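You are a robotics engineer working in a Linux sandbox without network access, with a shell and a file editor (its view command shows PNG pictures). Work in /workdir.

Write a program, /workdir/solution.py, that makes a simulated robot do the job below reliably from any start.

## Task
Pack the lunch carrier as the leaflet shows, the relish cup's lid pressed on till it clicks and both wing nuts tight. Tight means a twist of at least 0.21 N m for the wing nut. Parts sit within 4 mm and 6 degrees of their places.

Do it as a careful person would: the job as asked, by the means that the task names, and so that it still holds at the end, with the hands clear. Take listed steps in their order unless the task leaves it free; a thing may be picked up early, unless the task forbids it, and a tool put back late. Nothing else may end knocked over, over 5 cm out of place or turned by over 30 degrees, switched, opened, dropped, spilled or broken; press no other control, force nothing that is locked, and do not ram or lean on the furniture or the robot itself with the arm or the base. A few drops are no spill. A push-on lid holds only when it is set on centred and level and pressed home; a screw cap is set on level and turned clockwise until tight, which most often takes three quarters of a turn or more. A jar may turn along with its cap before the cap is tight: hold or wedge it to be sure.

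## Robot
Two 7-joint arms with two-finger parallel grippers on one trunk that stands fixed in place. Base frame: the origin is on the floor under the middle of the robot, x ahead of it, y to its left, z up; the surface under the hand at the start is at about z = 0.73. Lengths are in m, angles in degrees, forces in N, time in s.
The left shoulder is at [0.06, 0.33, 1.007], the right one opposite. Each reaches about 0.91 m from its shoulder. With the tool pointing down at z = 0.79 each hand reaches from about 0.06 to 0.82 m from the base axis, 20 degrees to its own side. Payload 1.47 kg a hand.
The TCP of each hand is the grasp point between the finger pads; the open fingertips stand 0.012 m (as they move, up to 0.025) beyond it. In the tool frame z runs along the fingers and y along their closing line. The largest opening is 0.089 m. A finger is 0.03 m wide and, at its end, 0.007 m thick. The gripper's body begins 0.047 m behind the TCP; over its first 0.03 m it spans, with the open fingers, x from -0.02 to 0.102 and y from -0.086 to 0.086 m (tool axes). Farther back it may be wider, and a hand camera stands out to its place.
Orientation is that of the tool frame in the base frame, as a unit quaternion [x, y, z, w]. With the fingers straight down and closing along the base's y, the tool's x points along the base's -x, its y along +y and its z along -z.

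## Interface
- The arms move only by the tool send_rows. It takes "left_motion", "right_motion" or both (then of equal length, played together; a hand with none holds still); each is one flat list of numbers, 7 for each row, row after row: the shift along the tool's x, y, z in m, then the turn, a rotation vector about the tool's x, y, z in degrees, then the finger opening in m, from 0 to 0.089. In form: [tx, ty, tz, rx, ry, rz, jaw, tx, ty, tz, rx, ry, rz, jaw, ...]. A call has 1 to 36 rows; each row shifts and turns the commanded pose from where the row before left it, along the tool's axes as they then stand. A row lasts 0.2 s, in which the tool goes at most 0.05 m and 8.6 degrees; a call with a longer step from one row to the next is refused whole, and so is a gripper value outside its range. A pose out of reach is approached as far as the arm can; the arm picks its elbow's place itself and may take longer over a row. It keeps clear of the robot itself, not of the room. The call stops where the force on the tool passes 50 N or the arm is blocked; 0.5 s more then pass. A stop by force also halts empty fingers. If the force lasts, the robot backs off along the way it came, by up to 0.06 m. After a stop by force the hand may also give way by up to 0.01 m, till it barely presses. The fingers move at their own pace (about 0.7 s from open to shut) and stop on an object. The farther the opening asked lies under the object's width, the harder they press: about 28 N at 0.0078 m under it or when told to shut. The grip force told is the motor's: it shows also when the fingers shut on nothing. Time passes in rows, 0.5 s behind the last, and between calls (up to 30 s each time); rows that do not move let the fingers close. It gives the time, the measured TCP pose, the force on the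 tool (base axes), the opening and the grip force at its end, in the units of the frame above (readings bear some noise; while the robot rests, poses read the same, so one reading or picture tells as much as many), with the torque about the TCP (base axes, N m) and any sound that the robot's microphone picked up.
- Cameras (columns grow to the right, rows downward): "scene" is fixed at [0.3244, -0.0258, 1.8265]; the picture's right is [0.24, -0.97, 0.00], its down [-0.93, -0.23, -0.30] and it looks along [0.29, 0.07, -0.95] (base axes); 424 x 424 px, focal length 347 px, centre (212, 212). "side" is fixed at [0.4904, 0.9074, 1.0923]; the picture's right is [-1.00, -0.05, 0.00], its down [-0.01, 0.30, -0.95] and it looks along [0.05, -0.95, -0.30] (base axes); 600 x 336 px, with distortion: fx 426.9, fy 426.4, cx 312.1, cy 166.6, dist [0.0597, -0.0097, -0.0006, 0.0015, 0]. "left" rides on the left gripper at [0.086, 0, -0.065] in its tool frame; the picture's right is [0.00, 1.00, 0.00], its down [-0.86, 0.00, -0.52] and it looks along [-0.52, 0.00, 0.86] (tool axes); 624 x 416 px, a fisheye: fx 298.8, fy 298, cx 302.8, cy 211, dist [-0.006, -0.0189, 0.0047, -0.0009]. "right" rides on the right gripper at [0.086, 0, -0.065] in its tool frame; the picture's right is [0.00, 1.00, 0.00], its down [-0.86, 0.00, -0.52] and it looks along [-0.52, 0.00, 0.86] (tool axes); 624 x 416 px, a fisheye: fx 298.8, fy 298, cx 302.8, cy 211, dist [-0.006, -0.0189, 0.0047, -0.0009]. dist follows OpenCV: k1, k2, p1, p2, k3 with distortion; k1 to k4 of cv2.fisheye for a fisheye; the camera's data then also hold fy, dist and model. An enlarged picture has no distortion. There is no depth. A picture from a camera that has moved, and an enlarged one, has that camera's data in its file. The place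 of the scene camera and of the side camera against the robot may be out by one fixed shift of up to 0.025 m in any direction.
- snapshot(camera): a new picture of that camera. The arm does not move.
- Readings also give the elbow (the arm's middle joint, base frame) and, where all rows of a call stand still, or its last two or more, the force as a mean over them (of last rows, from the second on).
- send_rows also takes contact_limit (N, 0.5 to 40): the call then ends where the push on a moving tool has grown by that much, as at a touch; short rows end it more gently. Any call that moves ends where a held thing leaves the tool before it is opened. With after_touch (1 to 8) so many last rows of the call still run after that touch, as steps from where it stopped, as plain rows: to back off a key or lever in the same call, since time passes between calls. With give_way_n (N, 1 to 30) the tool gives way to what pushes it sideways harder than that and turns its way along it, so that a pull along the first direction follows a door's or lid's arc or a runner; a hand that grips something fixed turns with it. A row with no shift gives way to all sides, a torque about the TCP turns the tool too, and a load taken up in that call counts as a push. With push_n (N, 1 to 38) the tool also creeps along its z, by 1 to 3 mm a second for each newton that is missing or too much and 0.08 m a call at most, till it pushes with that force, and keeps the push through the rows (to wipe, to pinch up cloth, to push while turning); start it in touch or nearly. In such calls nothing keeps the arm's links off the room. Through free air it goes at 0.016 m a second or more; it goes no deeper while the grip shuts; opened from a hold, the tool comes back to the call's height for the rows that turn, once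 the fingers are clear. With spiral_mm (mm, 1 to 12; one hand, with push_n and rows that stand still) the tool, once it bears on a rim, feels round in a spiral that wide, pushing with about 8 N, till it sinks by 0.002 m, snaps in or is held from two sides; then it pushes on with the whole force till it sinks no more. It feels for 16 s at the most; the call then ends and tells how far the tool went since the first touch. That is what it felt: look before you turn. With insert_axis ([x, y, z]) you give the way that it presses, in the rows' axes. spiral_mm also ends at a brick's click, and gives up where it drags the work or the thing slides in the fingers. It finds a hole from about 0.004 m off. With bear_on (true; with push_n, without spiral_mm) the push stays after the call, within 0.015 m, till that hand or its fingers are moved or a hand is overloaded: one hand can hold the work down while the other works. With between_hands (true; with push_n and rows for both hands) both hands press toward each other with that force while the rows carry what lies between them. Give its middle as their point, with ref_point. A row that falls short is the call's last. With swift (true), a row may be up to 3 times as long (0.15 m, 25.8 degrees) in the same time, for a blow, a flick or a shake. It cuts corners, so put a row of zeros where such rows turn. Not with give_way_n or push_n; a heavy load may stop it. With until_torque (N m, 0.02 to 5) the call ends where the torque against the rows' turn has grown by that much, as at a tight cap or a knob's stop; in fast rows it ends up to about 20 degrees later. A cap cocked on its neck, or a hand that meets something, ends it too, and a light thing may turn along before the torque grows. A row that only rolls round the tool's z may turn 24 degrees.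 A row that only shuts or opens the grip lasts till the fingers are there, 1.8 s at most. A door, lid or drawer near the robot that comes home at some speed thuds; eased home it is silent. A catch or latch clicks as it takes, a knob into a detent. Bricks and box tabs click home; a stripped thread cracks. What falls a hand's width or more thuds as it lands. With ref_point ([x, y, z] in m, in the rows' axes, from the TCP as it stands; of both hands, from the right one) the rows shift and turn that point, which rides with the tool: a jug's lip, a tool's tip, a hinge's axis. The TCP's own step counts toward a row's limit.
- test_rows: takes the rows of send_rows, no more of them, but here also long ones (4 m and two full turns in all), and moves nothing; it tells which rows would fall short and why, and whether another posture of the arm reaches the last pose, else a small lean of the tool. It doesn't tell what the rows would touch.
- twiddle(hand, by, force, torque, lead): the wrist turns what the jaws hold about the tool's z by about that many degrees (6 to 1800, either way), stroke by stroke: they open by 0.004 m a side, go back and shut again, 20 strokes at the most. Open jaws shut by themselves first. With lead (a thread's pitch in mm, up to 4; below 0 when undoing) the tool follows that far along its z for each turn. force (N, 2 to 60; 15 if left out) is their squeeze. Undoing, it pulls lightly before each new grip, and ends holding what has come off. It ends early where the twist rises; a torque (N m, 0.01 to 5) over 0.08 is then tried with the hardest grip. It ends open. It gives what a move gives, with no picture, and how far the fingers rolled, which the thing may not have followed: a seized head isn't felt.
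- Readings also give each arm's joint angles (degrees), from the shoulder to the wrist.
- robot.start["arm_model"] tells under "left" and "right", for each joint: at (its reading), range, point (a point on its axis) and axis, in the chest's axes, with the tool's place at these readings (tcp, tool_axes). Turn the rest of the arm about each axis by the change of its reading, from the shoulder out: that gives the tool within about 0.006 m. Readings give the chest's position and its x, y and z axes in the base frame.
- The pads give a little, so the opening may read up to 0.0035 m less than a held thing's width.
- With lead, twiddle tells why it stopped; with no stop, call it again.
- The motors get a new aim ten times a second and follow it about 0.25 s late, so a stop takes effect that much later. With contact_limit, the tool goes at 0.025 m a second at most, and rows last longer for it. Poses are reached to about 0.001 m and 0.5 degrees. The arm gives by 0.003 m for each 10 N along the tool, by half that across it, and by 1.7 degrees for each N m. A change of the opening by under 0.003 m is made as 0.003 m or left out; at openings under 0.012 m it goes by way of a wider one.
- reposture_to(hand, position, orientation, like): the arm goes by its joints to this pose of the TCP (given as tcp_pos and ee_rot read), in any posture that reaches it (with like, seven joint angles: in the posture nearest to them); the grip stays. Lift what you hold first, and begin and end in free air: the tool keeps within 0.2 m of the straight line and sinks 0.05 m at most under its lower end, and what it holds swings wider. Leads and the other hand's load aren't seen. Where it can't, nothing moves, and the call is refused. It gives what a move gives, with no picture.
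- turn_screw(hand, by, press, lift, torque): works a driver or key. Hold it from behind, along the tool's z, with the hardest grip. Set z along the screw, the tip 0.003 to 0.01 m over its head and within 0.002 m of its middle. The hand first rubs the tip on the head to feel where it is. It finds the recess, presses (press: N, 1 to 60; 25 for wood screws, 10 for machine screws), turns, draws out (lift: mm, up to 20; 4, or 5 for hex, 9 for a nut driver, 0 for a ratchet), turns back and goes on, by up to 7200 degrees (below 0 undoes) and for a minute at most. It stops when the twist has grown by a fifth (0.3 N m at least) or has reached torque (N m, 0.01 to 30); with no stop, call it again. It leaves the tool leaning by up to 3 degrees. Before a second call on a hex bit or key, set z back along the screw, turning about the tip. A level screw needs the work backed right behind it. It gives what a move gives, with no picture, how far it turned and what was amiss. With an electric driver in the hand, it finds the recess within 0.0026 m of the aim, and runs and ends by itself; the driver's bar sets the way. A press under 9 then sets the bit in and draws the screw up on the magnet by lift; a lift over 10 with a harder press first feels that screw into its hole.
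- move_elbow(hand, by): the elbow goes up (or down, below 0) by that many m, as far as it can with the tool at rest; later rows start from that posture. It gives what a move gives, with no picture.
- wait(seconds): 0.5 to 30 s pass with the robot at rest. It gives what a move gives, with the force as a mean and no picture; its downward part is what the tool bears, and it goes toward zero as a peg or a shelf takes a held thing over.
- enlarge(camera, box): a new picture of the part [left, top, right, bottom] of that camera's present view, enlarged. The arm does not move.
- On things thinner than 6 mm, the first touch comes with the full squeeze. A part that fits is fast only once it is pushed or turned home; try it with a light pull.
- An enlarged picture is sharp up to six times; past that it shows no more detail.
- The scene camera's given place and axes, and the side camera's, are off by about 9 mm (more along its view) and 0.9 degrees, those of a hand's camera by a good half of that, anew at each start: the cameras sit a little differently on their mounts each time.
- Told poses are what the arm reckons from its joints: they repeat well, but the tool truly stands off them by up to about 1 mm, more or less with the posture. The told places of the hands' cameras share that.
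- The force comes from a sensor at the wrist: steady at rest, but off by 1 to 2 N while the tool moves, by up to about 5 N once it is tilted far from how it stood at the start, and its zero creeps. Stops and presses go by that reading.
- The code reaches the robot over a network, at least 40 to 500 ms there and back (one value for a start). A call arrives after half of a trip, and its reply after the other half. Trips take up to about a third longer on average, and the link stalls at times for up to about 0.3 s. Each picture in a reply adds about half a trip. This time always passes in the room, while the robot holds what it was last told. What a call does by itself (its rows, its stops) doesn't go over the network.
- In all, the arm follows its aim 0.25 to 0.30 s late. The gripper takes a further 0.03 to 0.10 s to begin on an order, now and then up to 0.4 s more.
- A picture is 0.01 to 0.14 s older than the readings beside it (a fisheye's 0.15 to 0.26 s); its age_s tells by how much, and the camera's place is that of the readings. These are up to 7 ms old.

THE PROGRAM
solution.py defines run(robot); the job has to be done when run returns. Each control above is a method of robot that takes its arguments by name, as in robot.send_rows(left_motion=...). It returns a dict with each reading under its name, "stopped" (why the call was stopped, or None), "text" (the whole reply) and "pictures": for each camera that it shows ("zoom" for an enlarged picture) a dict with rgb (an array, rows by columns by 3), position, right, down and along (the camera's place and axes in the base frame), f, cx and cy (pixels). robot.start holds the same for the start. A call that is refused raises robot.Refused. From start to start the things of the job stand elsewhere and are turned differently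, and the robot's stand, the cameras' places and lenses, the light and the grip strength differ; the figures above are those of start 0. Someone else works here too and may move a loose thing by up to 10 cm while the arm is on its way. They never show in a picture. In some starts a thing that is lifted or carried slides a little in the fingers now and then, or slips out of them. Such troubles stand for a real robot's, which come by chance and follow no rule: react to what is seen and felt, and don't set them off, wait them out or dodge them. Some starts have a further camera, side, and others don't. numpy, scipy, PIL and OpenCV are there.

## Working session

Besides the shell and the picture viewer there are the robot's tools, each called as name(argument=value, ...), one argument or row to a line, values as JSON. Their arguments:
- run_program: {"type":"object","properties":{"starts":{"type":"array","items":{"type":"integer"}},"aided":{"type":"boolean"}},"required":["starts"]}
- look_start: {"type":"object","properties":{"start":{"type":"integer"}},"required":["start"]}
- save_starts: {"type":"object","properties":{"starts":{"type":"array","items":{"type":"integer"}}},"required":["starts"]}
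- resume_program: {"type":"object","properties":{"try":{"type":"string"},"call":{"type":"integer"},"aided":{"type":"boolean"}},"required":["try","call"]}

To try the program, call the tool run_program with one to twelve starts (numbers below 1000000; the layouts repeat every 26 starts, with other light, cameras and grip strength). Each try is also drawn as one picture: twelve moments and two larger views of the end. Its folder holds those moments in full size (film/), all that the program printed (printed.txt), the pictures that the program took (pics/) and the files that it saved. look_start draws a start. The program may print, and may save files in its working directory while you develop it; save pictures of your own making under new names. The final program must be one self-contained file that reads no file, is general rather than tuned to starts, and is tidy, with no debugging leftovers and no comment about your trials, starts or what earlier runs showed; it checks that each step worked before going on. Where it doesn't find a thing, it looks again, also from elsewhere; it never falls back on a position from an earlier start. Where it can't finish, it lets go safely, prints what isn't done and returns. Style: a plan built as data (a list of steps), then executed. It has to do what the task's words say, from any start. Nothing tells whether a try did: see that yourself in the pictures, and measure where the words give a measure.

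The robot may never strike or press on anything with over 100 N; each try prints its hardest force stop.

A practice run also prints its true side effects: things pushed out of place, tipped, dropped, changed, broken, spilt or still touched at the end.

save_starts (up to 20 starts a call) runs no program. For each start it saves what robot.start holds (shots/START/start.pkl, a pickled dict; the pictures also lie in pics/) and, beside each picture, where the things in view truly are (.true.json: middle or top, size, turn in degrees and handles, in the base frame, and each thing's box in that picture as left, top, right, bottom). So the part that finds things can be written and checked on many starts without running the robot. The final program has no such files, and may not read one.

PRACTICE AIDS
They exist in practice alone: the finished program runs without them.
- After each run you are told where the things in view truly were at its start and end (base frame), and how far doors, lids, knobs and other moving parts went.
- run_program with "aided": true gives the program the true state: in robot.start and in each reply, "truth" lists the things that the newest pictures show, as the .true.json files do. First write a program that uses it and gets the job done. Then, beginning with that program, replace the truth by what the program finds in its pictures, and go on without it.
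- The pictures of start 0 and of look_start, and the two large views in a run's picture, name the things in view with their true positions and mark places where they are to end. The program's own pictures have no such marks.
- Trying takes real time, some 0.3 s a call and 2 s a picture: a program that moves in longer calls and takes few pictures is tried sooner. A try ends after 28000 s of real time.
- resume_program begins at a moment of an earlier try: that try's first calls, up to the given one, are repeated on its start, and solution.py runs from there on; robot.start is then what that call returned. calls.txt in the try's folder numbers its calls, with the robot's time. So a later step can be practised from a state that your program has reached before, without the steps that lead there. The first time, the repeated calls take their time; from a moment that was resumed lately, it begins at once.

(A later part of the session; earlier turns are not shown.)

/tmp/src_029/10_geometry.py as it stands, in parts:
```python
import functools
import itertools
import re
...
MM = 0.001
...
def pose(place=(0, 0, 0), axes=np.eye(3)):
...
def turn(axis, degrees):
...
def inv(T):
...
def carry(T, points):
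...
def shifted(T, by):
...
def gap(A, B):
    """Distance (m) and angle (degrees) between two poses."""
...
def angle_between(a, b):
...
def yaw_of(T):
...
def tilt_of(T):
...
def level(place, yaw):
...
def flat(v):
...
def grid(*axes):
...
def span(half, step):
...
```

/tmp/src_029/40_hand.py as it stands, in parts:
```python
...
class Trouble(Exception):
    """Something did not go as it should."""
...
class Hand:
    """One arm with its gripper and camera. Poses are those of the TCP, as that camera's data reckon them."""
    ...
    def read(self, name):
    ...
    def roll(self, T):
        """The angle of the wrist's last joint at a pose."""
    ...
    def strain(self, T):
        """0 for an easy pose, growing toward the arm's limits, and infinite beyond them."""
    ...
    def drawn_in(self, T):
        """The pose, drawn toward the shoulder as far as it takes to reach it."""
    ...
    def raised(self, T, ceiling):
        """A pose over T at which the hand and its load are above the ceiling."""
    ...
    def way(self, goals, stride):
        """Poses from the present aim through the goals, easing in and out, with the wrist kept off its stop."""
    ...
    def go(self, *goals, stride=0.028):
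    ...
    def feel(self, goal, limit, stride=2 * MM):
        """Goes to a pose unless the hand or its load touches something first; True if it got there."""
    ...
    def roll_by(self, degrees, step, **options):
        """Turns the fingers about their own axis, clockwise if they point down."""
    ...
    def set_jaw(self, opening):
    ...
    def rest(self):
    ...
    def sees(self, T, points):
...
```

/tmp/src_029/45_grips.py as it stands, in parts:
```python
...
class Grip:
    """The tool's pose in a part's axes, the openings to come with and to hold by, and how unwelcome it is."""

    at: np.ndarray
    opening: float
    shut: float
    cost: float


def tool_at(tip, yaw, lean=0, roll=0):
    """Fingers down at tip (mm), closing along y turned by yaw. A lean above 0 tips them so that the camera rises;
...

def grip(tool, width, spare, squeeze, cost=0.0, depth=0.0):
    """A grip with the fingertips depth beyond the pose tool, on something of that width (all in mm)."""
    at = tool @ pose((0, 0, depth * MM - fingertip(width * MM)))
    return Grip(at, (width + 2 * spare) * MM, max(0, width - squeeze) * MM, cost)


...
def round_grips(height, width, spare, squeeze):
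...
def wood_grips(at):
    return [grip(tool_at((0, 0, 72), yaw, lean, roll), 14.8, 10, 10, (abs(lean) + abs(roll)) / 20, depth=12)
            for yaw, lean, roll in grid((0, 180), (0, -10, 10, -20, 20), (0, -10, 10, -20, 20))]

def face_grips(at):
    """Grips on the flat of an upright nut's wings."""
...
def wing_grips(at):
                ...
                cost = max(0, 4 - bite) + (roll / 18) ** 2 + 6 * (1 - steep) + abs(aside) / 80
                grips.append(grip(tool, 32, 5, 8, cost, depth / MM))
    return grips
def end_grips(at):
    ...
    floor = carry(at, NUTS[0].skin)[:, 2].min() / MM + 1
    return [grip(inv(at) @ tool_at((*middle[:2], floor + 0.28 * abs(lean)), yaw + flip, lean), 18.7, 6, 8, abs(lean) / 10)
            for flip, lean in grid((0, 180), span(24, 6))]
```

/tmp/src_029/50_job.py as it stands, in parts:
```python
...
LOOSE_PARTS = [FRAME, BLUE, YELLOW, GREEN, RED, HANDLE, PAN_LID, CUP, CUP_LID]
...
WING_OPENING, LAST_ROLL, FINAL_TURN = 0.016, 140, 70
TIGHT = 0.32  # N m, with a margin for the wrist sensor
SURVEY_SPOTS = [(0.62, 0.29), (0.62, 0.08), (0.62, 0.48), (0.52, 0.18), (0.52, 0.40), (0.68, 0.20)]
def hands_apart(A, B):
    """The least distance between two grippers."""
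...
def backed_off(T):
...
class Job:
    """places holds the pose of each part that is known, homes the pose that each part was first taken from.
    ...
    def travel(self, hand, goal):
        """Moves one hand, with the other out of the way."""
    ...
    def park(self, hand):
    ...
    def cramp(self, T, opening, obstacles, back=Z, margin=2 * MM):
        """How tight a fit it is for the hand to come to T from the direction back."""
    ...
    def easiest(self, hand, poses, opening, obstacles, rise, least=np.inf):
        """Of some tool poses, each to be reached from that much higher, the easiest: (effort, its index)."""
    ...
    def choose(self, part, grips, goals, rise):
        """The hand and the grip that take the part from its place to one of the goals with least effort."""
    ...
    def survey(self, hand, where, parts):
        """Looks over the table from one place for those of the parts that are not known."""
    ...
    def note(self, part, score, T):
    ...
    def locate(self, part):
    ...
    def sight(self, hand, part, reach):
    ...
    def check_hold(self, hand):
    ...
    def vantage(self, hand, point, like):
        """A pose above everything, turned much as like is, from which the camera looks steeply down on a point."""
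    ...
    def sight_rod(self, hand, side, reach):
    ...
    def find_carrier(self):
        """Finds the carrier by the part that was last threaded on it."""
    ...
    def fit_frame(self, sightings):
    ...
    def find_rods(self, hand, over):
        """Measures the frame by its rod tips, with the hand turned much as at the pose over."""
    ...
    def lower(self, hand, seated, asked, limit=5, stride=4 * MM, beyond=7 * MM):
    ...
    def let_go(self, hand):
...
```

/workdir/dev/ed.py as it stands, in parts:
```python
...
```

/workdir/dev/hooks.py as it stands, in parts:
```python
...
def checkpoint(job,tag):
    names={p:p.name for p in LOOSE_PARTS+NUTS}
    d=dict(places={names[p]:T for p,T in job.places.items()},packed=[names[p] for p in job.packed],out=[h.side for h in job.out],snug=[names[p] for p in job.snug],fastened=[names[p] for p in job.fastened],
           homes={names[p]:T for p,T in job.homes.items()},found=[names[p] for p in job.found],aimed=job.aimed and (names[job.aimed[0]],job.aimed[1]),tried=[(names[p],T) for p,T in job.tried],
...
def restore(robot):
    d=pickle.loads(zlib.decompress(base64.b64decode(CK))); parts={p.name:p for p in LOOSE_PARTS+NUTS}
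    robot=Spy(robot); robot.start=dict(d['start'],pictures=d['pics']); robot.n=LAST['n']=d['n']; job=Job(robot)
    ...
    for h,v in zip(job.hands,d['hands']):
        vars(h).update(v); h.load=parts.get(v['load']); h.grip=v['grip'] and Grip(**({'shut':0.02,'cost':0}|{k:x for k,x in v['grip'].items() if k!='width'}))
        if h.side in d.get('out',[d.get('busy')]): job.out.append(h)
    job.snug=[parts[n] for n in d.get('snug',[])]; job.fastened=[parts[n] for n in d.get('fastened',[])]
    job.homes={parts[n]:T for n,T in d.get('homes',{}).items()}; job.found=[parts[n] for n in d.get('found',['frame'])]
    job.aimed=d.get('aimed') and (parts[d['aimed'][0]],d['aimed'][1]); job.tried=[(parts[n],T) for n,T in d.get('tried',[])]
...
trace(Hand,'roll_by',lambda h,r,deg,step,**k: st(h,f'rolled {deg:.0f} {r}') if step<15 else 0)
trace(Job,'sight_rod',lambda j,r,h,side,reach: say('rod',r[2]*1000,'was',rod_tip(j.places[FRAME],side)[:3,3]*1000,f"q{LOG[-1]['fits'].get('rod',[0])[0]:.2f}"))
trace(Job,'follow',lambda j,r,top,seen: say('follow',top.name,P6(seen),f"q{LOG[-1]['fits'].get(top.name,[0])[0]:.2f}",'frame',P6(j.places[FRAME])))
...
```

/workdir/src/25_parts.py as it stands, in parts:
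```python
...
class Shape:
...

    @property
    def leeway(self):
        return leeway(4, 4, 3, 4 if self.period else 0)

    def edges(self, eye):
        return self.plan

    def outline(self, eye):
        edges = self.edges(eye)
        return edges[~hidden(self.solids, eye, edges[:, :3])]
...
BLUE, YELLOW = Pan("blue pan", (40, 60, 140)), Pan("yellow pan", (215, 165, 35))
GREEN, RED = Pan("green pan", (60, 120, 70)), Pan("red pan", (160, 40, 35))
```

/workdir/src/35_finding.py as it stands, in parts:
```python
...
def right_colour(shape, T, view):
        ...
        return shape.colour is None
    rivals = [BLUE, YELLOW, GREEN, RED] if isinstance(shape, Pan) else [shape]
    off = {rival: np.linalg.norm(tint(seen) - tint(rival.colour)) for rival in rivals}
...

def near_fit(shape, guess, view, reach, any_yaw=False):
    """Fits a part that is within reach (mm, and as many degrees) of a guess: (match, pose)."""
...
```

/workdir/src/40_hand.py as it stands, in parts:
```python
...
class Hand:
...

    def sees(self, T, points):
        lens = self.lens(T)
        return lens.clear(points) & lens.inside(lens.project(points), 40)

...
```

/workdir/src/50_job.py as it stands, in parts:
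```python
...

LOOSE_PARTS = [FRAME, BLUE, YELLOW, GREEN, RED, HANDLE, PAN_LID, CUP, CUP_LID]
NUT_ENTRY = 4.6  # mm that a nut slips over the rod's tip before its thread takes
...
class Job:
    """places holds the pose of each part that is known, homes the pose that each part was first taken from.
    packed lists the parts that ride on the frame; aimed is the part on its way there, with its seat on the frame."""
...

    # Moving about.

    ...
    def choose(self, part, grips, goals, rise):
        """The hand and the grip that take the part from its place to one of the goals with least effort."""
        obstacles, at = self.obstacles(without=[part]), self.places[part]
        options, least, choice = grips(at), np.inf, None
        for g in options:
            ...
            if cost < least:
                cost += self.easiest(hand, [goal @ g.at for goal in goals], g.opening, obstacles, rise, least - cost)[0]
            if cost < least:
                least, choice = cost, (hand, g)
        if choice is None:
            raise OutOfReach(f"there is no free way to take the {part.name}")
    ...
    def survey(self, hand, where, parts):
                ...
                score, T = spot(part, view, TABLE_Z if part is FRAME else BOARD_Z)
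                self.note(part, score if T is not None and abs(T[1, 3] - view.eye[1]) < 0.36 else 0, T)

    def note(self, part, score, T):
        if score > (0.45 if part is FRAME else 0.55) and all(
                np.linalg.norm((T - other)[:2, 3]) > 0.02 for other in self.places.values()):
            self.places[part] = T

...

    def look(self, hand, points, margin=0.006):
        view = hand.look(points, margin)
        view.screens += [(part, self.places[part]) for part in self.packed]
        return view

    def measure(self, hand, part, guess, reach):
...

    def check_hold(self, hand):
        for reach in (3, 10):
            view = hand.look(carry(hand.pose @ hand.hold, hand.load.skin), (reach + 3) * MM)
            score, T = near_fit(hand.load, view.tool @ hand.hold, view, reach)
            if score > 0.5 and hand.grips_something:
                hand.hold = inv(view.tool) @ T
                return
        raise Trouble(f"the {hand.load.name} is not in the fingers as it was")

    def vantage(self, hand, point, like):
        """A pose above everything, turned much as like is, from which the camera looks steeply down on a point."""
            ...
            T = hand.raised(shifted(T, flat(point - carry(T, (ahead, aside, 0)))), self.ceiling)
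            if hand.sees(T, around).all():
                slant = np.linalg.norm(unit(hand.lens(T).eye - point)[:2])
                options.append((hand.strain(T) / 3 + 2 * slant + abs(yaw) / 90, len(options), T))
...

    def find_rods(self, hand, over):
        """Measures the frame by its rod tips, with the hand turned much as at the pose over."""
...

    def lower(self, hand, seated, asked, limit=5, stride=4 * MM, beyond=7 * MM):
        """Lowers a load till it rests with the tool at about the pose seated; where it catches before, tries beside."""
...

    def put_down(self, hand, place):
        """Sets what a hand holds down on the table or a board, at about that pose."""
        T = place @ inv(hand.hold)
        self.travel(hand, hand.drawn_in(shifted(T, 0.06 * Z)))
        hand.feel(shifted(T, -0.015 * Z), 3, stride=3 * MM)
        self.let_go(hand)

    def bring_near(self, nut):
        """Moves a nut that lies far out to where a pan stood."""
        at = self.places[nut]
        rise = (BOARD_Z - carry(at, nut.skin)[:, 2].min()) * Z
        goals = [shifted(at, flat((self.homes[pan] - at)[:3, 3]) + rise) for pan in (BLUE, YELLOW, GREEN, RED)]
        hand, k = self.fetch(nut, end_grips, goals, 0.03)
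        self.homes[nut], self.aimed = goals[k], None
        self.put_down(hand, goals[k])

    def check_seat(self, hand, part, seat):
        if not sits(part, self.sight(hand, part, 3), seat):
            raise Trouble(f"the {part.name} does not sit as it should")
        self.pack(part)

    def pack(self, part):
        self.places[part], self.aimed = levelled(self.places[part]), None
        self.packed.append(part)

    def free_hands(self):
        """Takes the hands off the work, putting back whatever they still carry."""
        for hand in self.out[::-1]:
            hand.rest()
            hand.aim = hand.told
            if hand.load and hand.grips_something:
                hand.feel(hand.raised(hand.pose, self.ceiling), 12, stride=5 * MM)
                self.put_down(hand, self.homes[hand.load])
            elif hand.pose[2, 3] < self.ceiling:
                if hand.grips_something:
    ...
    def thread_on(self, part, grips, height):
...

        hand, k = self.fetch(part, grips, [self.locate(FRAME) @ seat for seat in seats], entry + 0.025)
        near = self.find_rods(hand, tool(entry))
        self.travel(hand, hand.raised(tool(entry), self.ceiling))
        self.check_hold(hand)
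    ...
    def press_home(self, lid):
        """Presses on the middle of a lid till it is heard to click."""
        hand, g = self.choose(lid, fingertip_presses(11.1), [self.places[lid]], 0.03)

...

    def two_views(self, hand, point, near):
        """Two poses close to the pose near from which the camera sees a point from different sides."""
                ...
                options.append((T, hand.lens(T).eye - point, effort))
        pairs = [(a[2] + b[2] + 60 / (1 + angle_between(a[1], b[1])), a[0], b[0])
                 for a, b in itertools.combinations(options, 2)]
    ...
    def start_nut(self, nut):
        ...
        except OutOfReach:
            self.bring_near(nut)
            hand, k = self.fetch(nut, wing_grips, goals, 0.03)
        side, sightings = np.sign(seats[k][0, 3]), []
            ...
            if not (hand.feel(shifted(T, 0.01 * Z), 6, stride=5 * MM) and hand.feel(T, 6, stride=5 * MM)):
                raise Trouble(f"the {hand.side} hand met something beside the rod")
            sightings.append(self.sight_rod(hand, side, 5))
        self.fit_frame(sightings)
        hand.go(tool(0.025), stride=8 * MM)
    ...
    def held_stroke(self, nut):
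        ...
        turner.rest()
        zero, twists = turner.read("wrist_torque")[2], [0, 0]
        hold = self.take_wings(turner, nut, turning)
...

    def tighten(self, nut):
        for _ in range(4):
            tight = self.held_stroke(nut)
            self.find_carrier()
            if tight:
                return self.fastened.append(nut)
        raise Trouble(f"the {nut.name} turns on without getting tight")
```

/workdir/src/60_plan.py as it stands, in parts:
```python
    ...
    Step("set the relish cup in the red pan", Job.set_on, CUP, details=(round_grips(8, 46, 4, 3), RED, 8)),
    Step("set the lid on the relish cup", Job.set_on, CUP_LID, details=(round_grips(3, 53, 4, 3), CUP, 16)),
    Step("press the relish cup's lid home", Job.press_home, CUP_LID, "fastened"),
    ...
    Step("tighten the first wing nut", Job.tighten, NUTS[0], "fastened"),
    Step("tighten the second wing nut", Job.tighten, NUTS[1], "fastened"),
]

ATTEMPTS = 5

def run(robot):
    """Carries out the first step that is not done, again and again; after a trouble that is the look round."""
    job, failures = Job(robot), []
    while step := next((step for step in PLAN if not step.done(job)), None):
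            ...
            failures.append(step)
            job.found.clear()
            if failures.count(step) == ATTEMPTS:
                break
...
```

View /tmp/m.png

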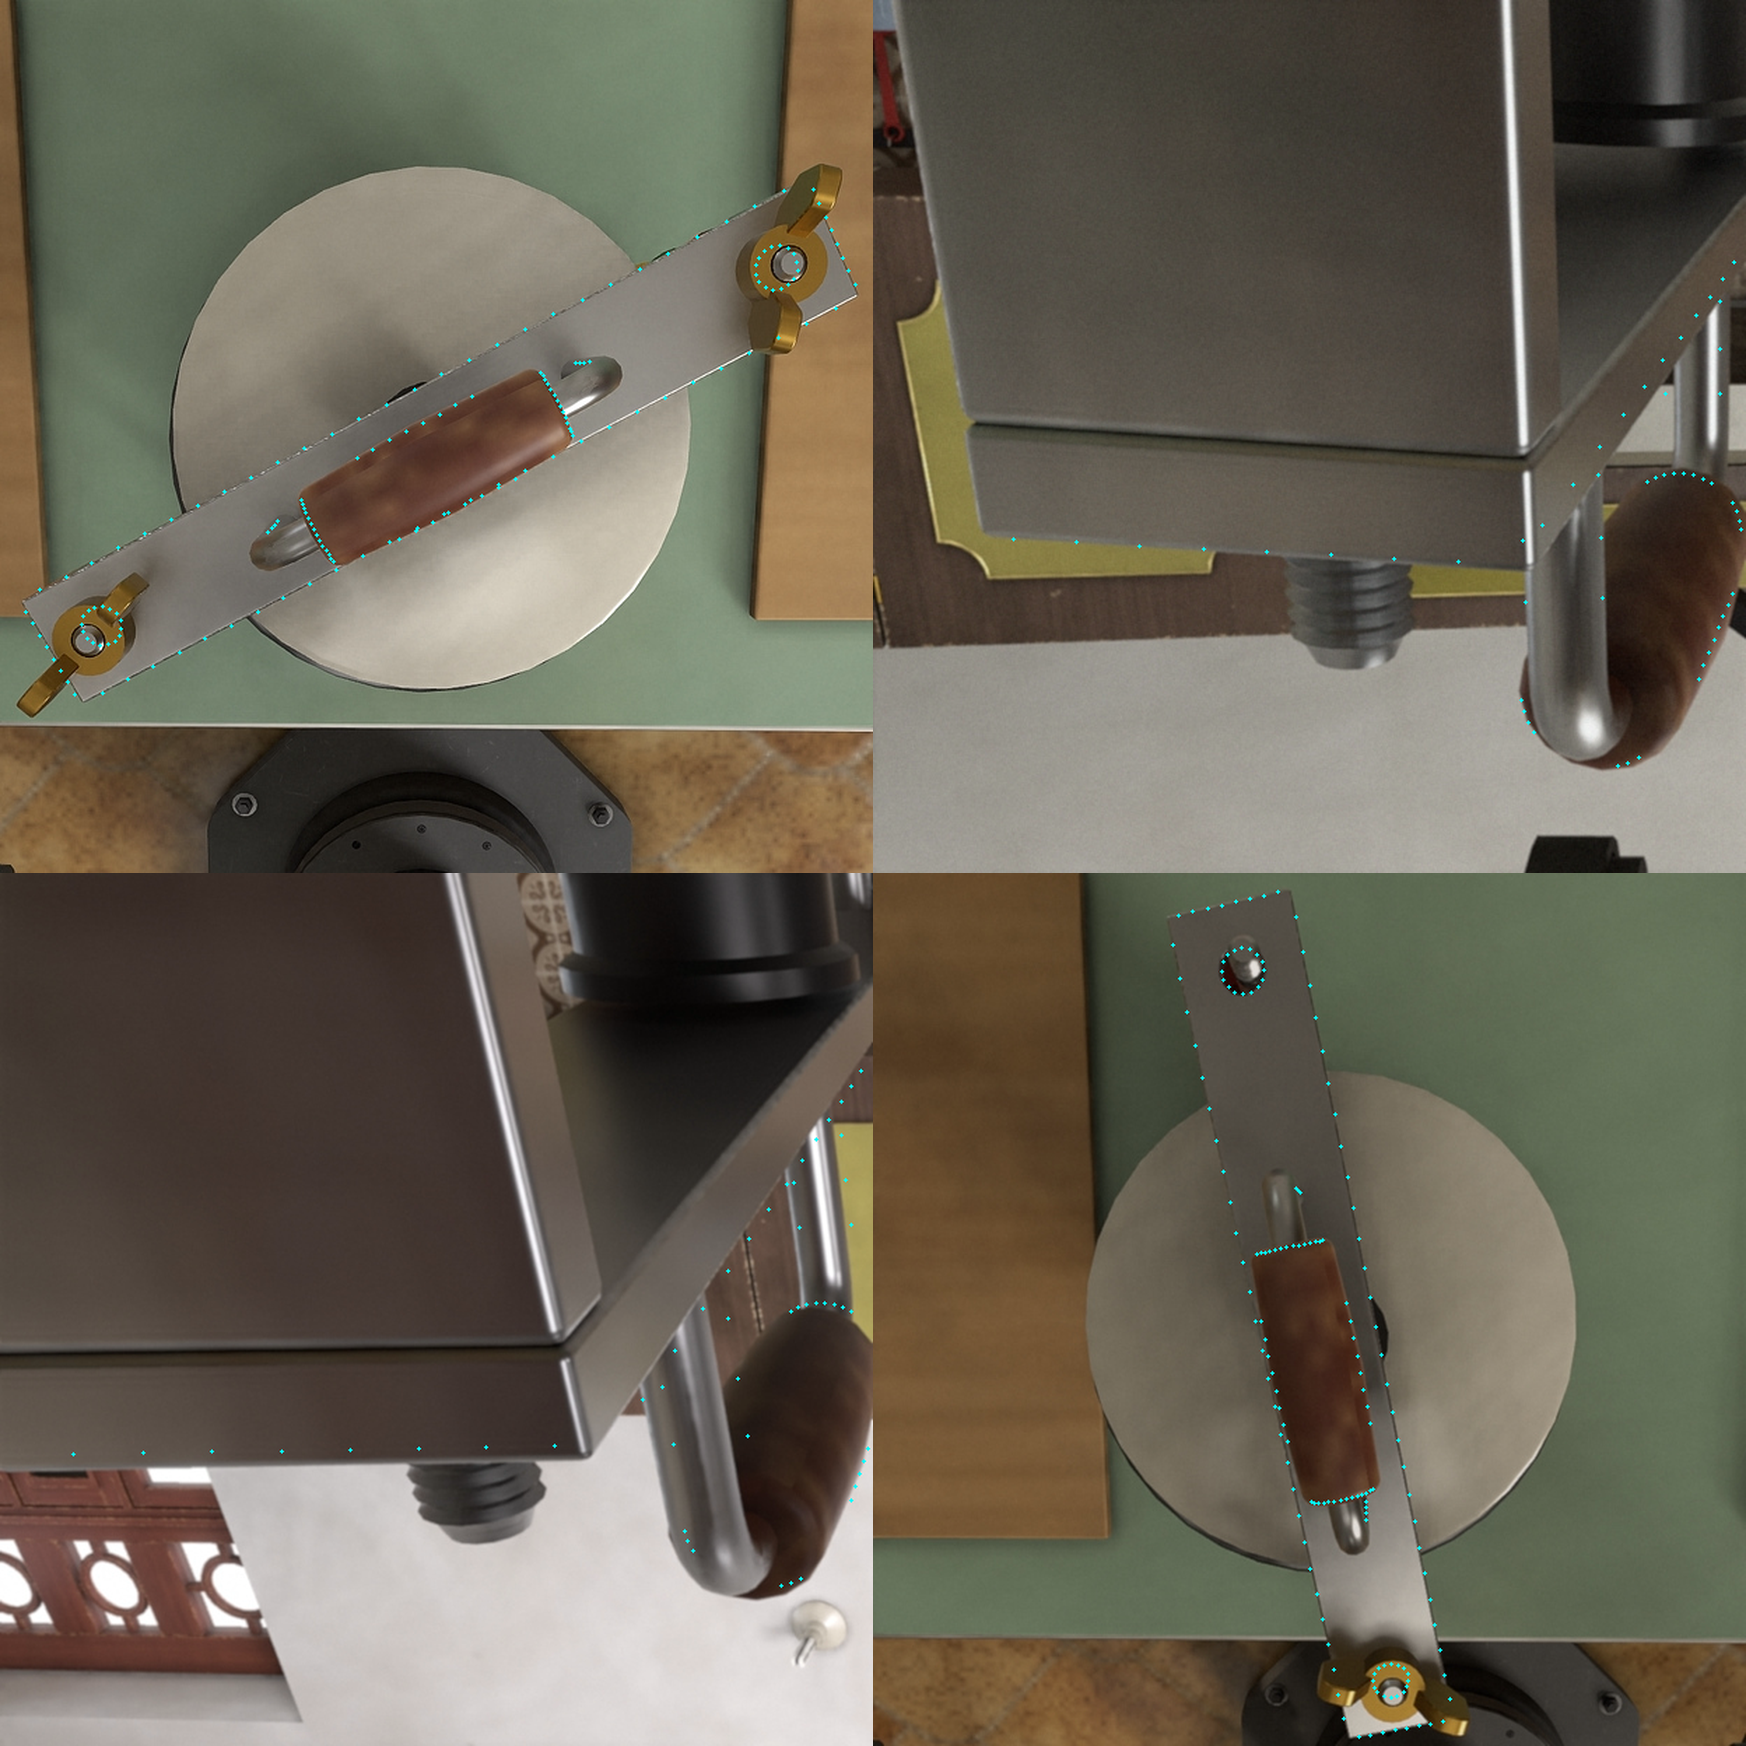

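```bash
cd /workdir && python - <<'EOF'
exec(open('/workdir/dev/ed.py').read())
sub('10_geometry.py','import functools\n','import contextlib\nimport functools\n')
sub('25_parts.py','''GREEN, RED = Pan("green pan", (60, 120, 70)), Pan("red pan", (160, 40, 35))
''','''GREEN, RED = Pan("green pan", (60, 120, 70)), Pan("red pan", (160, 40, 35))
PANS = [BLUE, YELLOW, GREEN, RED]
''')
sub('35_finding.py','rivals = [BLUE, YELLOW, GREEN, RED] if isinstance(shape, Pan) else [shape]','rivals = PANS if shape in PANS else [shape]')
sub('40_hand.py','''    def sees(self, T, points):
        lens = self.lens(T)
''','''    def sees(self, T, points, screens):
        lens = self.lens(T)
        lens.screens += screens
''')
G='45_grips.py'
sub(G,'''    """The tool's pose in a part's axes, the openings to come with and to hold by, and how unwelcome it is."""
''','''    """The tool's pose in a part's axes, the openings to come with and to hold by, and how unwelcome it is.
    In a grounded grip the fingers go on down till they touch what the part lies on."""
''')
sub(G,'''    cost: float
''','''    cost: float
    grounded: bool
''')
sub(G,'def grip(tool, width, spare, squeeze, cost=0.0, depth=0.0):','def grip(tool, width, spare, squeeze, cost=0.0, depth=0.0, grounded=False):')
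sub(G,'max(0, width - squeeze) * MM, cost)','max(0, width - squeeze) * MM, cost, grounded)')
sub(G,'/ 20, depth=12)','/ 20, depth=20)')
sub(G,'grips.append(grip(tool, 32, 5, 8, cost, depth / MM))','grips.append(grip(tool, 32, 5, 8, cost, depth / MM, grounded=True))')
sub(G,'''def face_grips(at):''','''def hoop_grips(at):
    """Grips across the hoop of a handle that lies on its side."""
    tools = [tool_at((0, 0, 56), yaw, lean) for yaw, lean in grid((90, 270), span(90, 7.5))]
    slants = [angle_between(carry(at, T[:3, 2]) - at[:3, 3], -Z) for T in tools]
    return [grip(T, 66, 9, 10, slant / 30, depth=3, grounded=True) for T, slant in zip(tools, slants) if slant < 26]


def face_grips(at):''')
sub(G,'''    return [grip(inv(at) @ tool_at((*middle[:2], floor + 0.28 * abs(lean)), yaw + flip, lean), 18.7, 6, 8, abs(lean) / 10)
            for flip, lean in grid((0, 180), span(24, 6))]''','''    return [grip(inv(at) @ tool_at((*middle[:2], floor + 0.28 * abs(lean)), yaw + flip, lean), 18.7, 6, 8,
                 abs(lean) / 10, grounded=True) for flip, lean in grid((0, 180), span(24, 6))]''')

J='50_job.py'
sub(J,'LOOSE_PARTS = [FRAME, BLUE, YELLOW, GREEN, RED, HANDLE, PAN_LID, CUP, CUP_LID]','LOOSE_PARTS = [FRAME, *PANS, HANDLE, PAN_LID, CUP, CUP_LID]')
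between(J,'    """places holds the pose','    # Moving about.','''    """places holds the pose of each part that is known, homes the pose in which each last lay on the table.
    packed lists the parts that ride on the frame; aimed is the part on its way there, with its seat on the frame.
    tried lists the tool poses that were used on each part, so that another try goes another way."""

    def __init__(self, robot):
        self.robot = robot
        self.hands = [Hand(robot, "left"), Hand(robot, "right")]
        self.places, self.homes, self.aimed = {}, {}, None
        self.found, self.packed, self.snug, self.fastened, self.checked = [], [], [], [], []
        self.out, self.tried = [], []

''')
sub(J,'''        """The hand and the grip that take the part from its place to one of the goals with least effort."""
        obstacles, at = self.obstacles(without=[part]), self.places[part]
''','''        """The hand and the grip that take the part to one of the goals with least effort, and that goal's index."""
        at, obstacles = self.locate(part), self.obstacles(without=[part])
''')
sub(J,'''                cost += self.easiest(hand, [goal @ g.at for goal in goals], g.opening, obstacles, rise, least - cost)[0]
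            if cost < least:
                least, choice = cost, (hand, g)
''','''                more, k = self.easiest(hand, [goal @ g.at for goal in goals], g.opening, obstacles, rise, least - cost)
                if k is not None:
                    least, choice = cost + more, (hand, g, k)
''')
sub(J,'''                self.note(part, score if T is not None and abs(T[1, 3] - view.eye[1]) < 0.36 else 0, T)
''','''                self.note(part, score if T is not None and abs(T[1, 3] - view.eye[1]) < 0.36 else 0, T)
                if part not in self.places and part in self.homes and part.lying:
                    score, T = spot(part, view, BOARD_Z, part.lying)
                    if score > 0.45:
                        self.note(part, *lying_near(part, T, self.look(hand, carry(T, part.skin), 0.02)))
''')
sub(J,'''    def look(self, hand, points, margin=0.006):
        view = hand.look(points, margin)
        view.screens += [(part, self.places[part]) for part in self.packed]
        return view
''','''    @property
    def screens(self):
        return [(part, self.places[part]) for part in self.packed]

    def look(self, hand, points, margin=0.006):
        view = hand.look(points, margin)
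        view.screens += self.screens
        return view
''')
between(J,'    def check_hold(','    def vantage(','''    def check_hold(self, hand):
        view = self.look(hand, carry(hand.pose @ hand.hold, hand.load.skin), 0.01)
        score, T = hold_fit(hand.load, view.tool @ hand.hold, view)
        if score < 0.55 or not hand.grips_something:
            raise Trouble(f"the {hand.load.name} is not in the fingers as it was")
        hand.hold = inv(view.tool) @ T

''')
sub(J,'            if hand.sees(T, around).all():\n                slant','            if hand.sees(T, around, self.screens).all():\n                slant')
between(J,'    def find_rods(','    def lower(','''    def find_rods(self, hand, over, known=False):
        """Measures the frame by its rod tips, with the hand turned much as at the pose over, and gives the side of
        the rod nearer to the camera. If the frame is known, it is enough that this rod is still in its place."""
        tips = {side: rod_tip(self.places[FRAME], side)[:3, 3] for side in SIDES}
        sides, sightings = sorted(SIDES, key=lambda side: -carry(inv(over), tips[side])[0]), []
        for side in sides:
            self.travel(hand, self.vantage(hand, tips[side], over))
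            sightings.append(self.sight_rod(hand, side, 7))
            if known and np.linalg.norm(sightings[0][2] - tips[sides[0]]) < 1 * MM:
                return side
        self.fit_frame(sightings)
        return sides[0]

    # Handling.

    def holder(self, part):
        """The hand that carries a part on its way to the carrier, if any."""
        carrying = [hand for hand in self.hands if hand.load is part and hand.grips_something]
        return carrying[0] if carrying and self.aimed and self.aimed[0] is part else None

    def pick(self, part, grips, goals, rise):
        """Takes up a part so that it can go to one of the goals; gives the hand."""
        for height, reach in ((0.09, 12), (0.03, 4)):
            hand, g, _ = self.choose(part, grips, goals, rise)
            hand.jaw, over = g.opening, hand.drawn_in(shifted(self.places[part] @ g.at, height * Z))
            if np.less(gap(hand.pose, over), (0.1, 35)).all() and over[2, 3] < hand.pose[2, 3] < self.ceiling:
                hand.go(over)
            else:
                self.travel(hand, over)
            at = self.sight(hand, part, reach)
        tool = at @ g.at
        self.tried.append((part, tool))
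        hand.go(shifted(tool, 0.03 * Z))
        touched = not hand.feel(shifted(tool, 2 * MM * g.grounded * Z), 5, stride=4 * MM)
        if touched and gap(hand.pose, tool)[0] > 3.5 * MM:
            raise Trouble(f"the fingers met something on their way round the {part.name}")
        if g.grounded:
            hand.feel(shifted(tool, -5 * MM * Z), 3, stride=0.7 * MM)
        elif touched:
            hand.go(shifted(hand.pose, 1.5 * MM * Z))
        hand.set_jaw(g.shut)
        if hand.read("grasp_force") < 10:
            hand.set_jaw(g.shut - 3.2 * MM)
        if part not in self.homes or carry(at, part.skin)[:, 2].min() < BOARD_Z + 0.004:
            self.homes[part] = at
        hand.load, hand.hold, hand.grip = part, inv(hand.pose) @ self.places.pop(part), g
        for each in self.hands:
            each.heard.clear()
        hand.go(shifted(hand.pose, 0.025 * Z), stride=8 * MM)
        return hand

    def lift_clear(self, hand):
        hand.rest()
        hand.aim = hand.told
        hand.feel(hand.raised(hand.pose, self.ceiling), 12, stride=5 * MM)

    def fetch(self, part, grips, goals, rise):
        """Has a part in a hand, ready for one of the goals on the carrier; gives the hand and that goal's index."""
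        if hand := self.holder(part):
            self.lift_clear(hand)
        else:
            hand = self.pick(part, grips, goals, rise)
        self.check_hold(hand)
        k = self.easiest(hand, [goal @ inv(hand.hold) for goal in goals], hand.grip.opening, self.obstacles(), rise)[1]
        if k is None:
            raise Trouble(f"the {part.name} lies awkwardly in the fingers")
        self.aimed = part, inv(self.places[FRAME]) @ goals[k]
        return hand, k

''')
between(J,'    def put_down(','    def check_seat(','''    def put_down(self, hand, place):
        """Sets what a hand holds down on the table or a board, at about that pose."""
        self.travel(hand, hand.drawn_in(shifted(place @ inv(hand.hold), 0.06 * Z)))
        with contextlib.suppress(Trouble):
            self.check_hold(hand)
        hand.go(hand.drawn_in(shifted(place @ inv(hand.hold), 0.04 * Z)))
        hand.feel(shifted(place @ inv(hand.hold), -0.015 * Z), 3, stride=3 * MM)
        self.let_go(hand)

    def set_aside(self, part, grips, attitudes):
        """Moves a part to a free place where a pan stood, turned as one of the attitudes."""
        others, goals, self.aimed = self.obstacles(without=[part]), [], None
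        for pan, T in itertools.product(PANS, attitudes):
            points, place = carry(T, part.skin), self.homes[pan][:3, 3]
            middle = (points.min(0) + points.max(0)) / 2
            if np.hypot(*(others - place)[:, :2].T).min() > np.hypot(*(points - middle)[:, :2].T).max() + 0.02:
                goals.append(shifted(T, flat(place - middle) + (BOARD_Z - points[:, 2].min()) * Z))
        goal = goals[self.choose(part, grips, goals, 0.04)[2]]
        hand = self.pick(part, grips, [goal], 0.04)
        self.check_hold(hand)
        self.put_down(hand, goal)

    def stand_up(self, handle):
        """Stands a fallen handle on its legs; if no grip will do that, it is first laid down pointing ahead."""
        for hand in self.hands:
            self.survey(hand, SURVEY_SPOTS[0], NUTS)
        upright = [turn(Z, yaw) for yaw in range(0, 360, 15)]
        try:
            self.set_aside(handle, hoop_grips, upright)
        except OutOfReach:
            self.set_aside(handle, hoop_grips, [turn(Y, 90) @ turn(Z, yaw) for yaw in (90, 270)])
            self.set_aside(handle, hoop_grips, upright)

''')
sub(J,'''                hand.feel(hand.raised(hand.pose, self.ceiling), 12, stride=5 * MM)
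                self.put_down''','''                self.lift_clear(hand)
                self.put_down''')
sub(J,'''        hand, k = self.fetch(part, grips, [self.locate(FRAME) @ seat for seat in seats], entry + 0.025)
        near = self.find_rods(hand, tool(entry))
''','''        goals, afresh = [self.places[FRAME] @ seat for seat in seats], not self.holder(part)
        if afresh:
            if tilt_of(self.locate(part)) > 60:
                self.stand_up(part)
            hand, g, k = self.choose(part, grips, goals, entry + 0.025)
            self.find_rods(hand, shifted(goals[k], entry * Z) @ g.at)
        hand, k = self.fetch(part, grips, goals, entry + 0.025)
        near = self.find_rods(hand, tool(entry), known=afresh)
''')
sub(J,'''        hand, g = self.choose(lid, fingertip''','''        hand, g, _ = self.choose(lid, fingertip''')
between(J,'    def two_views(','        pairs = [(a[2]','''    def two_views(self, hand, tip, near):
        """Two poses close to the pose near from which the camera sees a rod's tip from different sides."""
        obstacles, around, options = self.obstacles(), tip + 3 * MM * grid(SIDES, SIDES, (-2, 1)), []
        for shift in grid(span(0.03, 0.015), span(0.03, 0.015), (0, 0.015, 0.03, 0.045)):
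            T = shifted(near, shift)
            if hand.sees(T, around, self.screens).all():
                effort = hand.strain(T) + self.cramp(T, hand.grip.opening, obstacles) + shift[2] / 0.045
                effort += sum(part is ROD and gap(T, P)[0] < 0.012 for part, P in self.tried)
                options.append((T, hand.lens(T).eye - tip, effort))
''')
sub(J,'''            self.bring_near(nut)
''','''            self.set_aside(nut, end_grips, [self.places[nut]])
''')
sub(J,'''                raise Trouble(f"the {hand.side} hand met something beside the rod")
''','''                raise Trouble(f"the {hand.side} hand met something beside the rod")
            self.tried.append((ROD, T))
''')
between(J,'        zero, twists = turner.read','    def tighten(','''        zero, tight = turner.read("wrist_torque")[2], False
        hold = self.take_wings(turner, nut, turning)
        while not tight and turner.roll(turner.pose) < LAST_ROLL and hands_apart(turner.pose @ turn(Z, 4), press) > 0.015:
            turner.roll_by(4, 2)
            if turner.read("wrist_torque")[2] - zero > TIGHT:
                turner.rest()
                tight = turner.read("wrist_torque")[2] - zero > TIGHT
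        self.leave_wings(turner, nut, hold)
        holder.go(shifted(press, 0.006 * Z), backed_off(press), stride=8 * MM)
        self.park(holder)
        return tight

''')
between(J,'    def tighten(',None,'''    def tighten(self, nut):
        for _ in range(5):
            tight = self.held_stroke(nut)
            self.find_carrier()
            if tight:
                return (self.checked if nut in self.fastened else self.fastened).append(nut)
        raise Trouble(f"the {nut.name} turns on without getting tight")
''')
sub('35_finding.py','''def near_fit(''','''def lying_near(shape, guess, view):
    """Fits a part that lies on its side about as guessed, however it droops: (match, pose)."""
    middle = carry(guess, shape.skin.mean(0))
    shifts = grid(span(9, 1.5), span(9, 1.5), (-8, -4, 0)) * MM
    poses = [level((*middle[:2], BOARD_Z), yaw_of(guess) + off) @ rest for off in span(3, 3) for rest in shape.lying]
    return best_fit(shape, [guess] + search(shape, poses, shifts, view, 1.0, keep=6), view, (4, 3, 2, 1.2, 0.7, 0.4))


def near_fit(''')
PL='60_plan.py'
sub(PL,'''    Step("tighten the second wing nut", Job.tighten, NUTS[1], "fastened"),
''','''    Step("tighten the second wing nut", Job.tighten, NUTS[1], "fastened"),
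    Step("make sure that the first wing nut is still tight", Job.tighten, NUTS[0], "checked"),
''')
sub(PL,'round_grips(3, 53, 4, 3)','round_grips(2, 53, 4, 3)')
sub(PL,'ATTEMPTS = 5','ATTEMPTS = 8')
sub(PL,'''    """Carries out the first step that is not done, again and again; after a trouble that is the look round."""
''','''    """Carries out the first step that is not done, again and again. After a trouble that is the look round,
    unless the part is still in the hand and gets one more try from there."""
''')
sub(PL,'''            job.found.clear()
''','''            if failures.count(step) % 2 == 0 or not job.holder(step.part):
                job.found.clear()
''')
s=open('/workdir/dev/hooks.py').read()
s=s.replace("Grip(**({'shut':0.02,'cost':0}","Grip(**({'shut':0.02,'cost':0,'grounded':False}")
s=s.replace("names={p:p.name for p in LOOSE_PARTS+NUTS}","names={p:p.name for p in LOOSE_PARTS+NUTS+[ROD]}").replace("parts={p.name:p for p in LOOSE_PARTS+NUTS}","parts={p.name:p for p in LOOSE_PARTS+NUTS+[ROD]}")
s=s.replace("fastened=[names[p] for p in job.fastened],","fastened=[names[p] for p in job.fastened],checked=[names[p] for p in job.checked],")
s=s.replace("    job.homes={parts[n]","    job.checked=[parts[n] for n in d.get('checked',[])]\n    job.homes={parts[n]")
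s=s.replace("'was',rod_tip(j.places[FRAME],side)[:3,3]*1000,","'was',rod_tip(j.places[FRAME],side)[:3,3]*1000,'elev %.0f'%(90-angle_between(r[1]-r[2],Z)),")
open('/workdir/dev/hooks.py','w').write(s)
EOF
cat dev/plan2.py | head -40; ./build.sh dev/hooks.py dev/x9.py; python -m pyflakes solution.py 2>/dev/null | head
```

```text
__name__='x'; exec(open('/workdir/dev/plan.py').read())
roll=float(sys.argv[1])
for n in range(26):
    job,F=stacked(n); t0=time.time(); free=list(SIDES); out=f"{n:2d}"
    for nut in NUTS:
        if tilt_of(job.places[nut])>45: job.places[nut]=job.places[nut]@turn(Z,roll)
    for nut in NUTS:
        goals=[level(rod_tip(F,s)[:3,3]-.0046*Z,y) for s in free for y in range(0,360,15)]
        try: h,g=job.choose(nut,wing_grips,goals,.03)
        except Trouble as e: out+=' NONE'; job.places[nut]=goals[0]; free.pop(0); continue
        at=job.places.pop(nut); c,k=job.easiest(h,[G@g.at for G in goals],g.opening,job.obstacles(),.03)
        out+=f" | g{g.cost:.1f} s{h.strain(at@g.at):.1f} put c{c:.1f} {info(h,goals[k]@g.at)}"; job.places[nut]=goals[k]; free.pop(k//24)
    print(out,round(time.time()-t0))
1929 solution.py
```

```bash
cd /workdir && ls && wc -l src/* && cat build.sh && ls dev runs | head -100
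```

```text
__pycache__
build.sh
dev
pics
runs
shots
solution.py
src
start0
  228 src/10_geometry.py
   37 src/20_gripper.py
  164 src/25_parts.py
  217 src/30_vision.py
  145 src/35_finding.py
  239 src/40_hand.py
   91 src/45_grips.py
  630 src/50_job.py
   63 src/60_plan.py
 1814 total
#!/bin/bash
# usage: build.sh [dev files...]  -> solution.py
cd /workdir; cat src/*.py "$@" > solution.py; python -m py_compile solution.py && wc -l solution.py
dev:
ba.py
base.py
chk1.py
ed.py
fing.py
fing2.py
fing3.py
fing4.py
fing5.py
fing6.py
fit2.py
fit3.py
fit4.py
fith.py
fith2.py
fitparts.py
geo.py
hold1.py
hooks.py
lib.py
lie1.py
lie2.py
mc1.py
mont.py
montage.py
plan.py
plan2.py
plan3.py
showlog.py
t.sh
truths.py
vs.py
x1.py
x2.py
x3.py
x4.py
x5.py
x6.py
x7.py
x8.py
x9.py

runs:
003_start9
004_start6
005_start0
006_start13
006_start14
006_start18
006_start22
006_start8
007_start6
008_start0
008_start11
008_start15
008_start7
009_start11
009_start15
009_start21
010_start6
011_start6
012_start6
013_start6
014_start6
015_start6
016_start6
017_start6
018_start6
019_start6
020_start6
021_start6
022_start6
023_start6
024_start6
025_start6
026_start6
027_start6
028_start6
028_start7
029_start100
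029_start101
029_start102
029_start103
029_start104
029_start105
```

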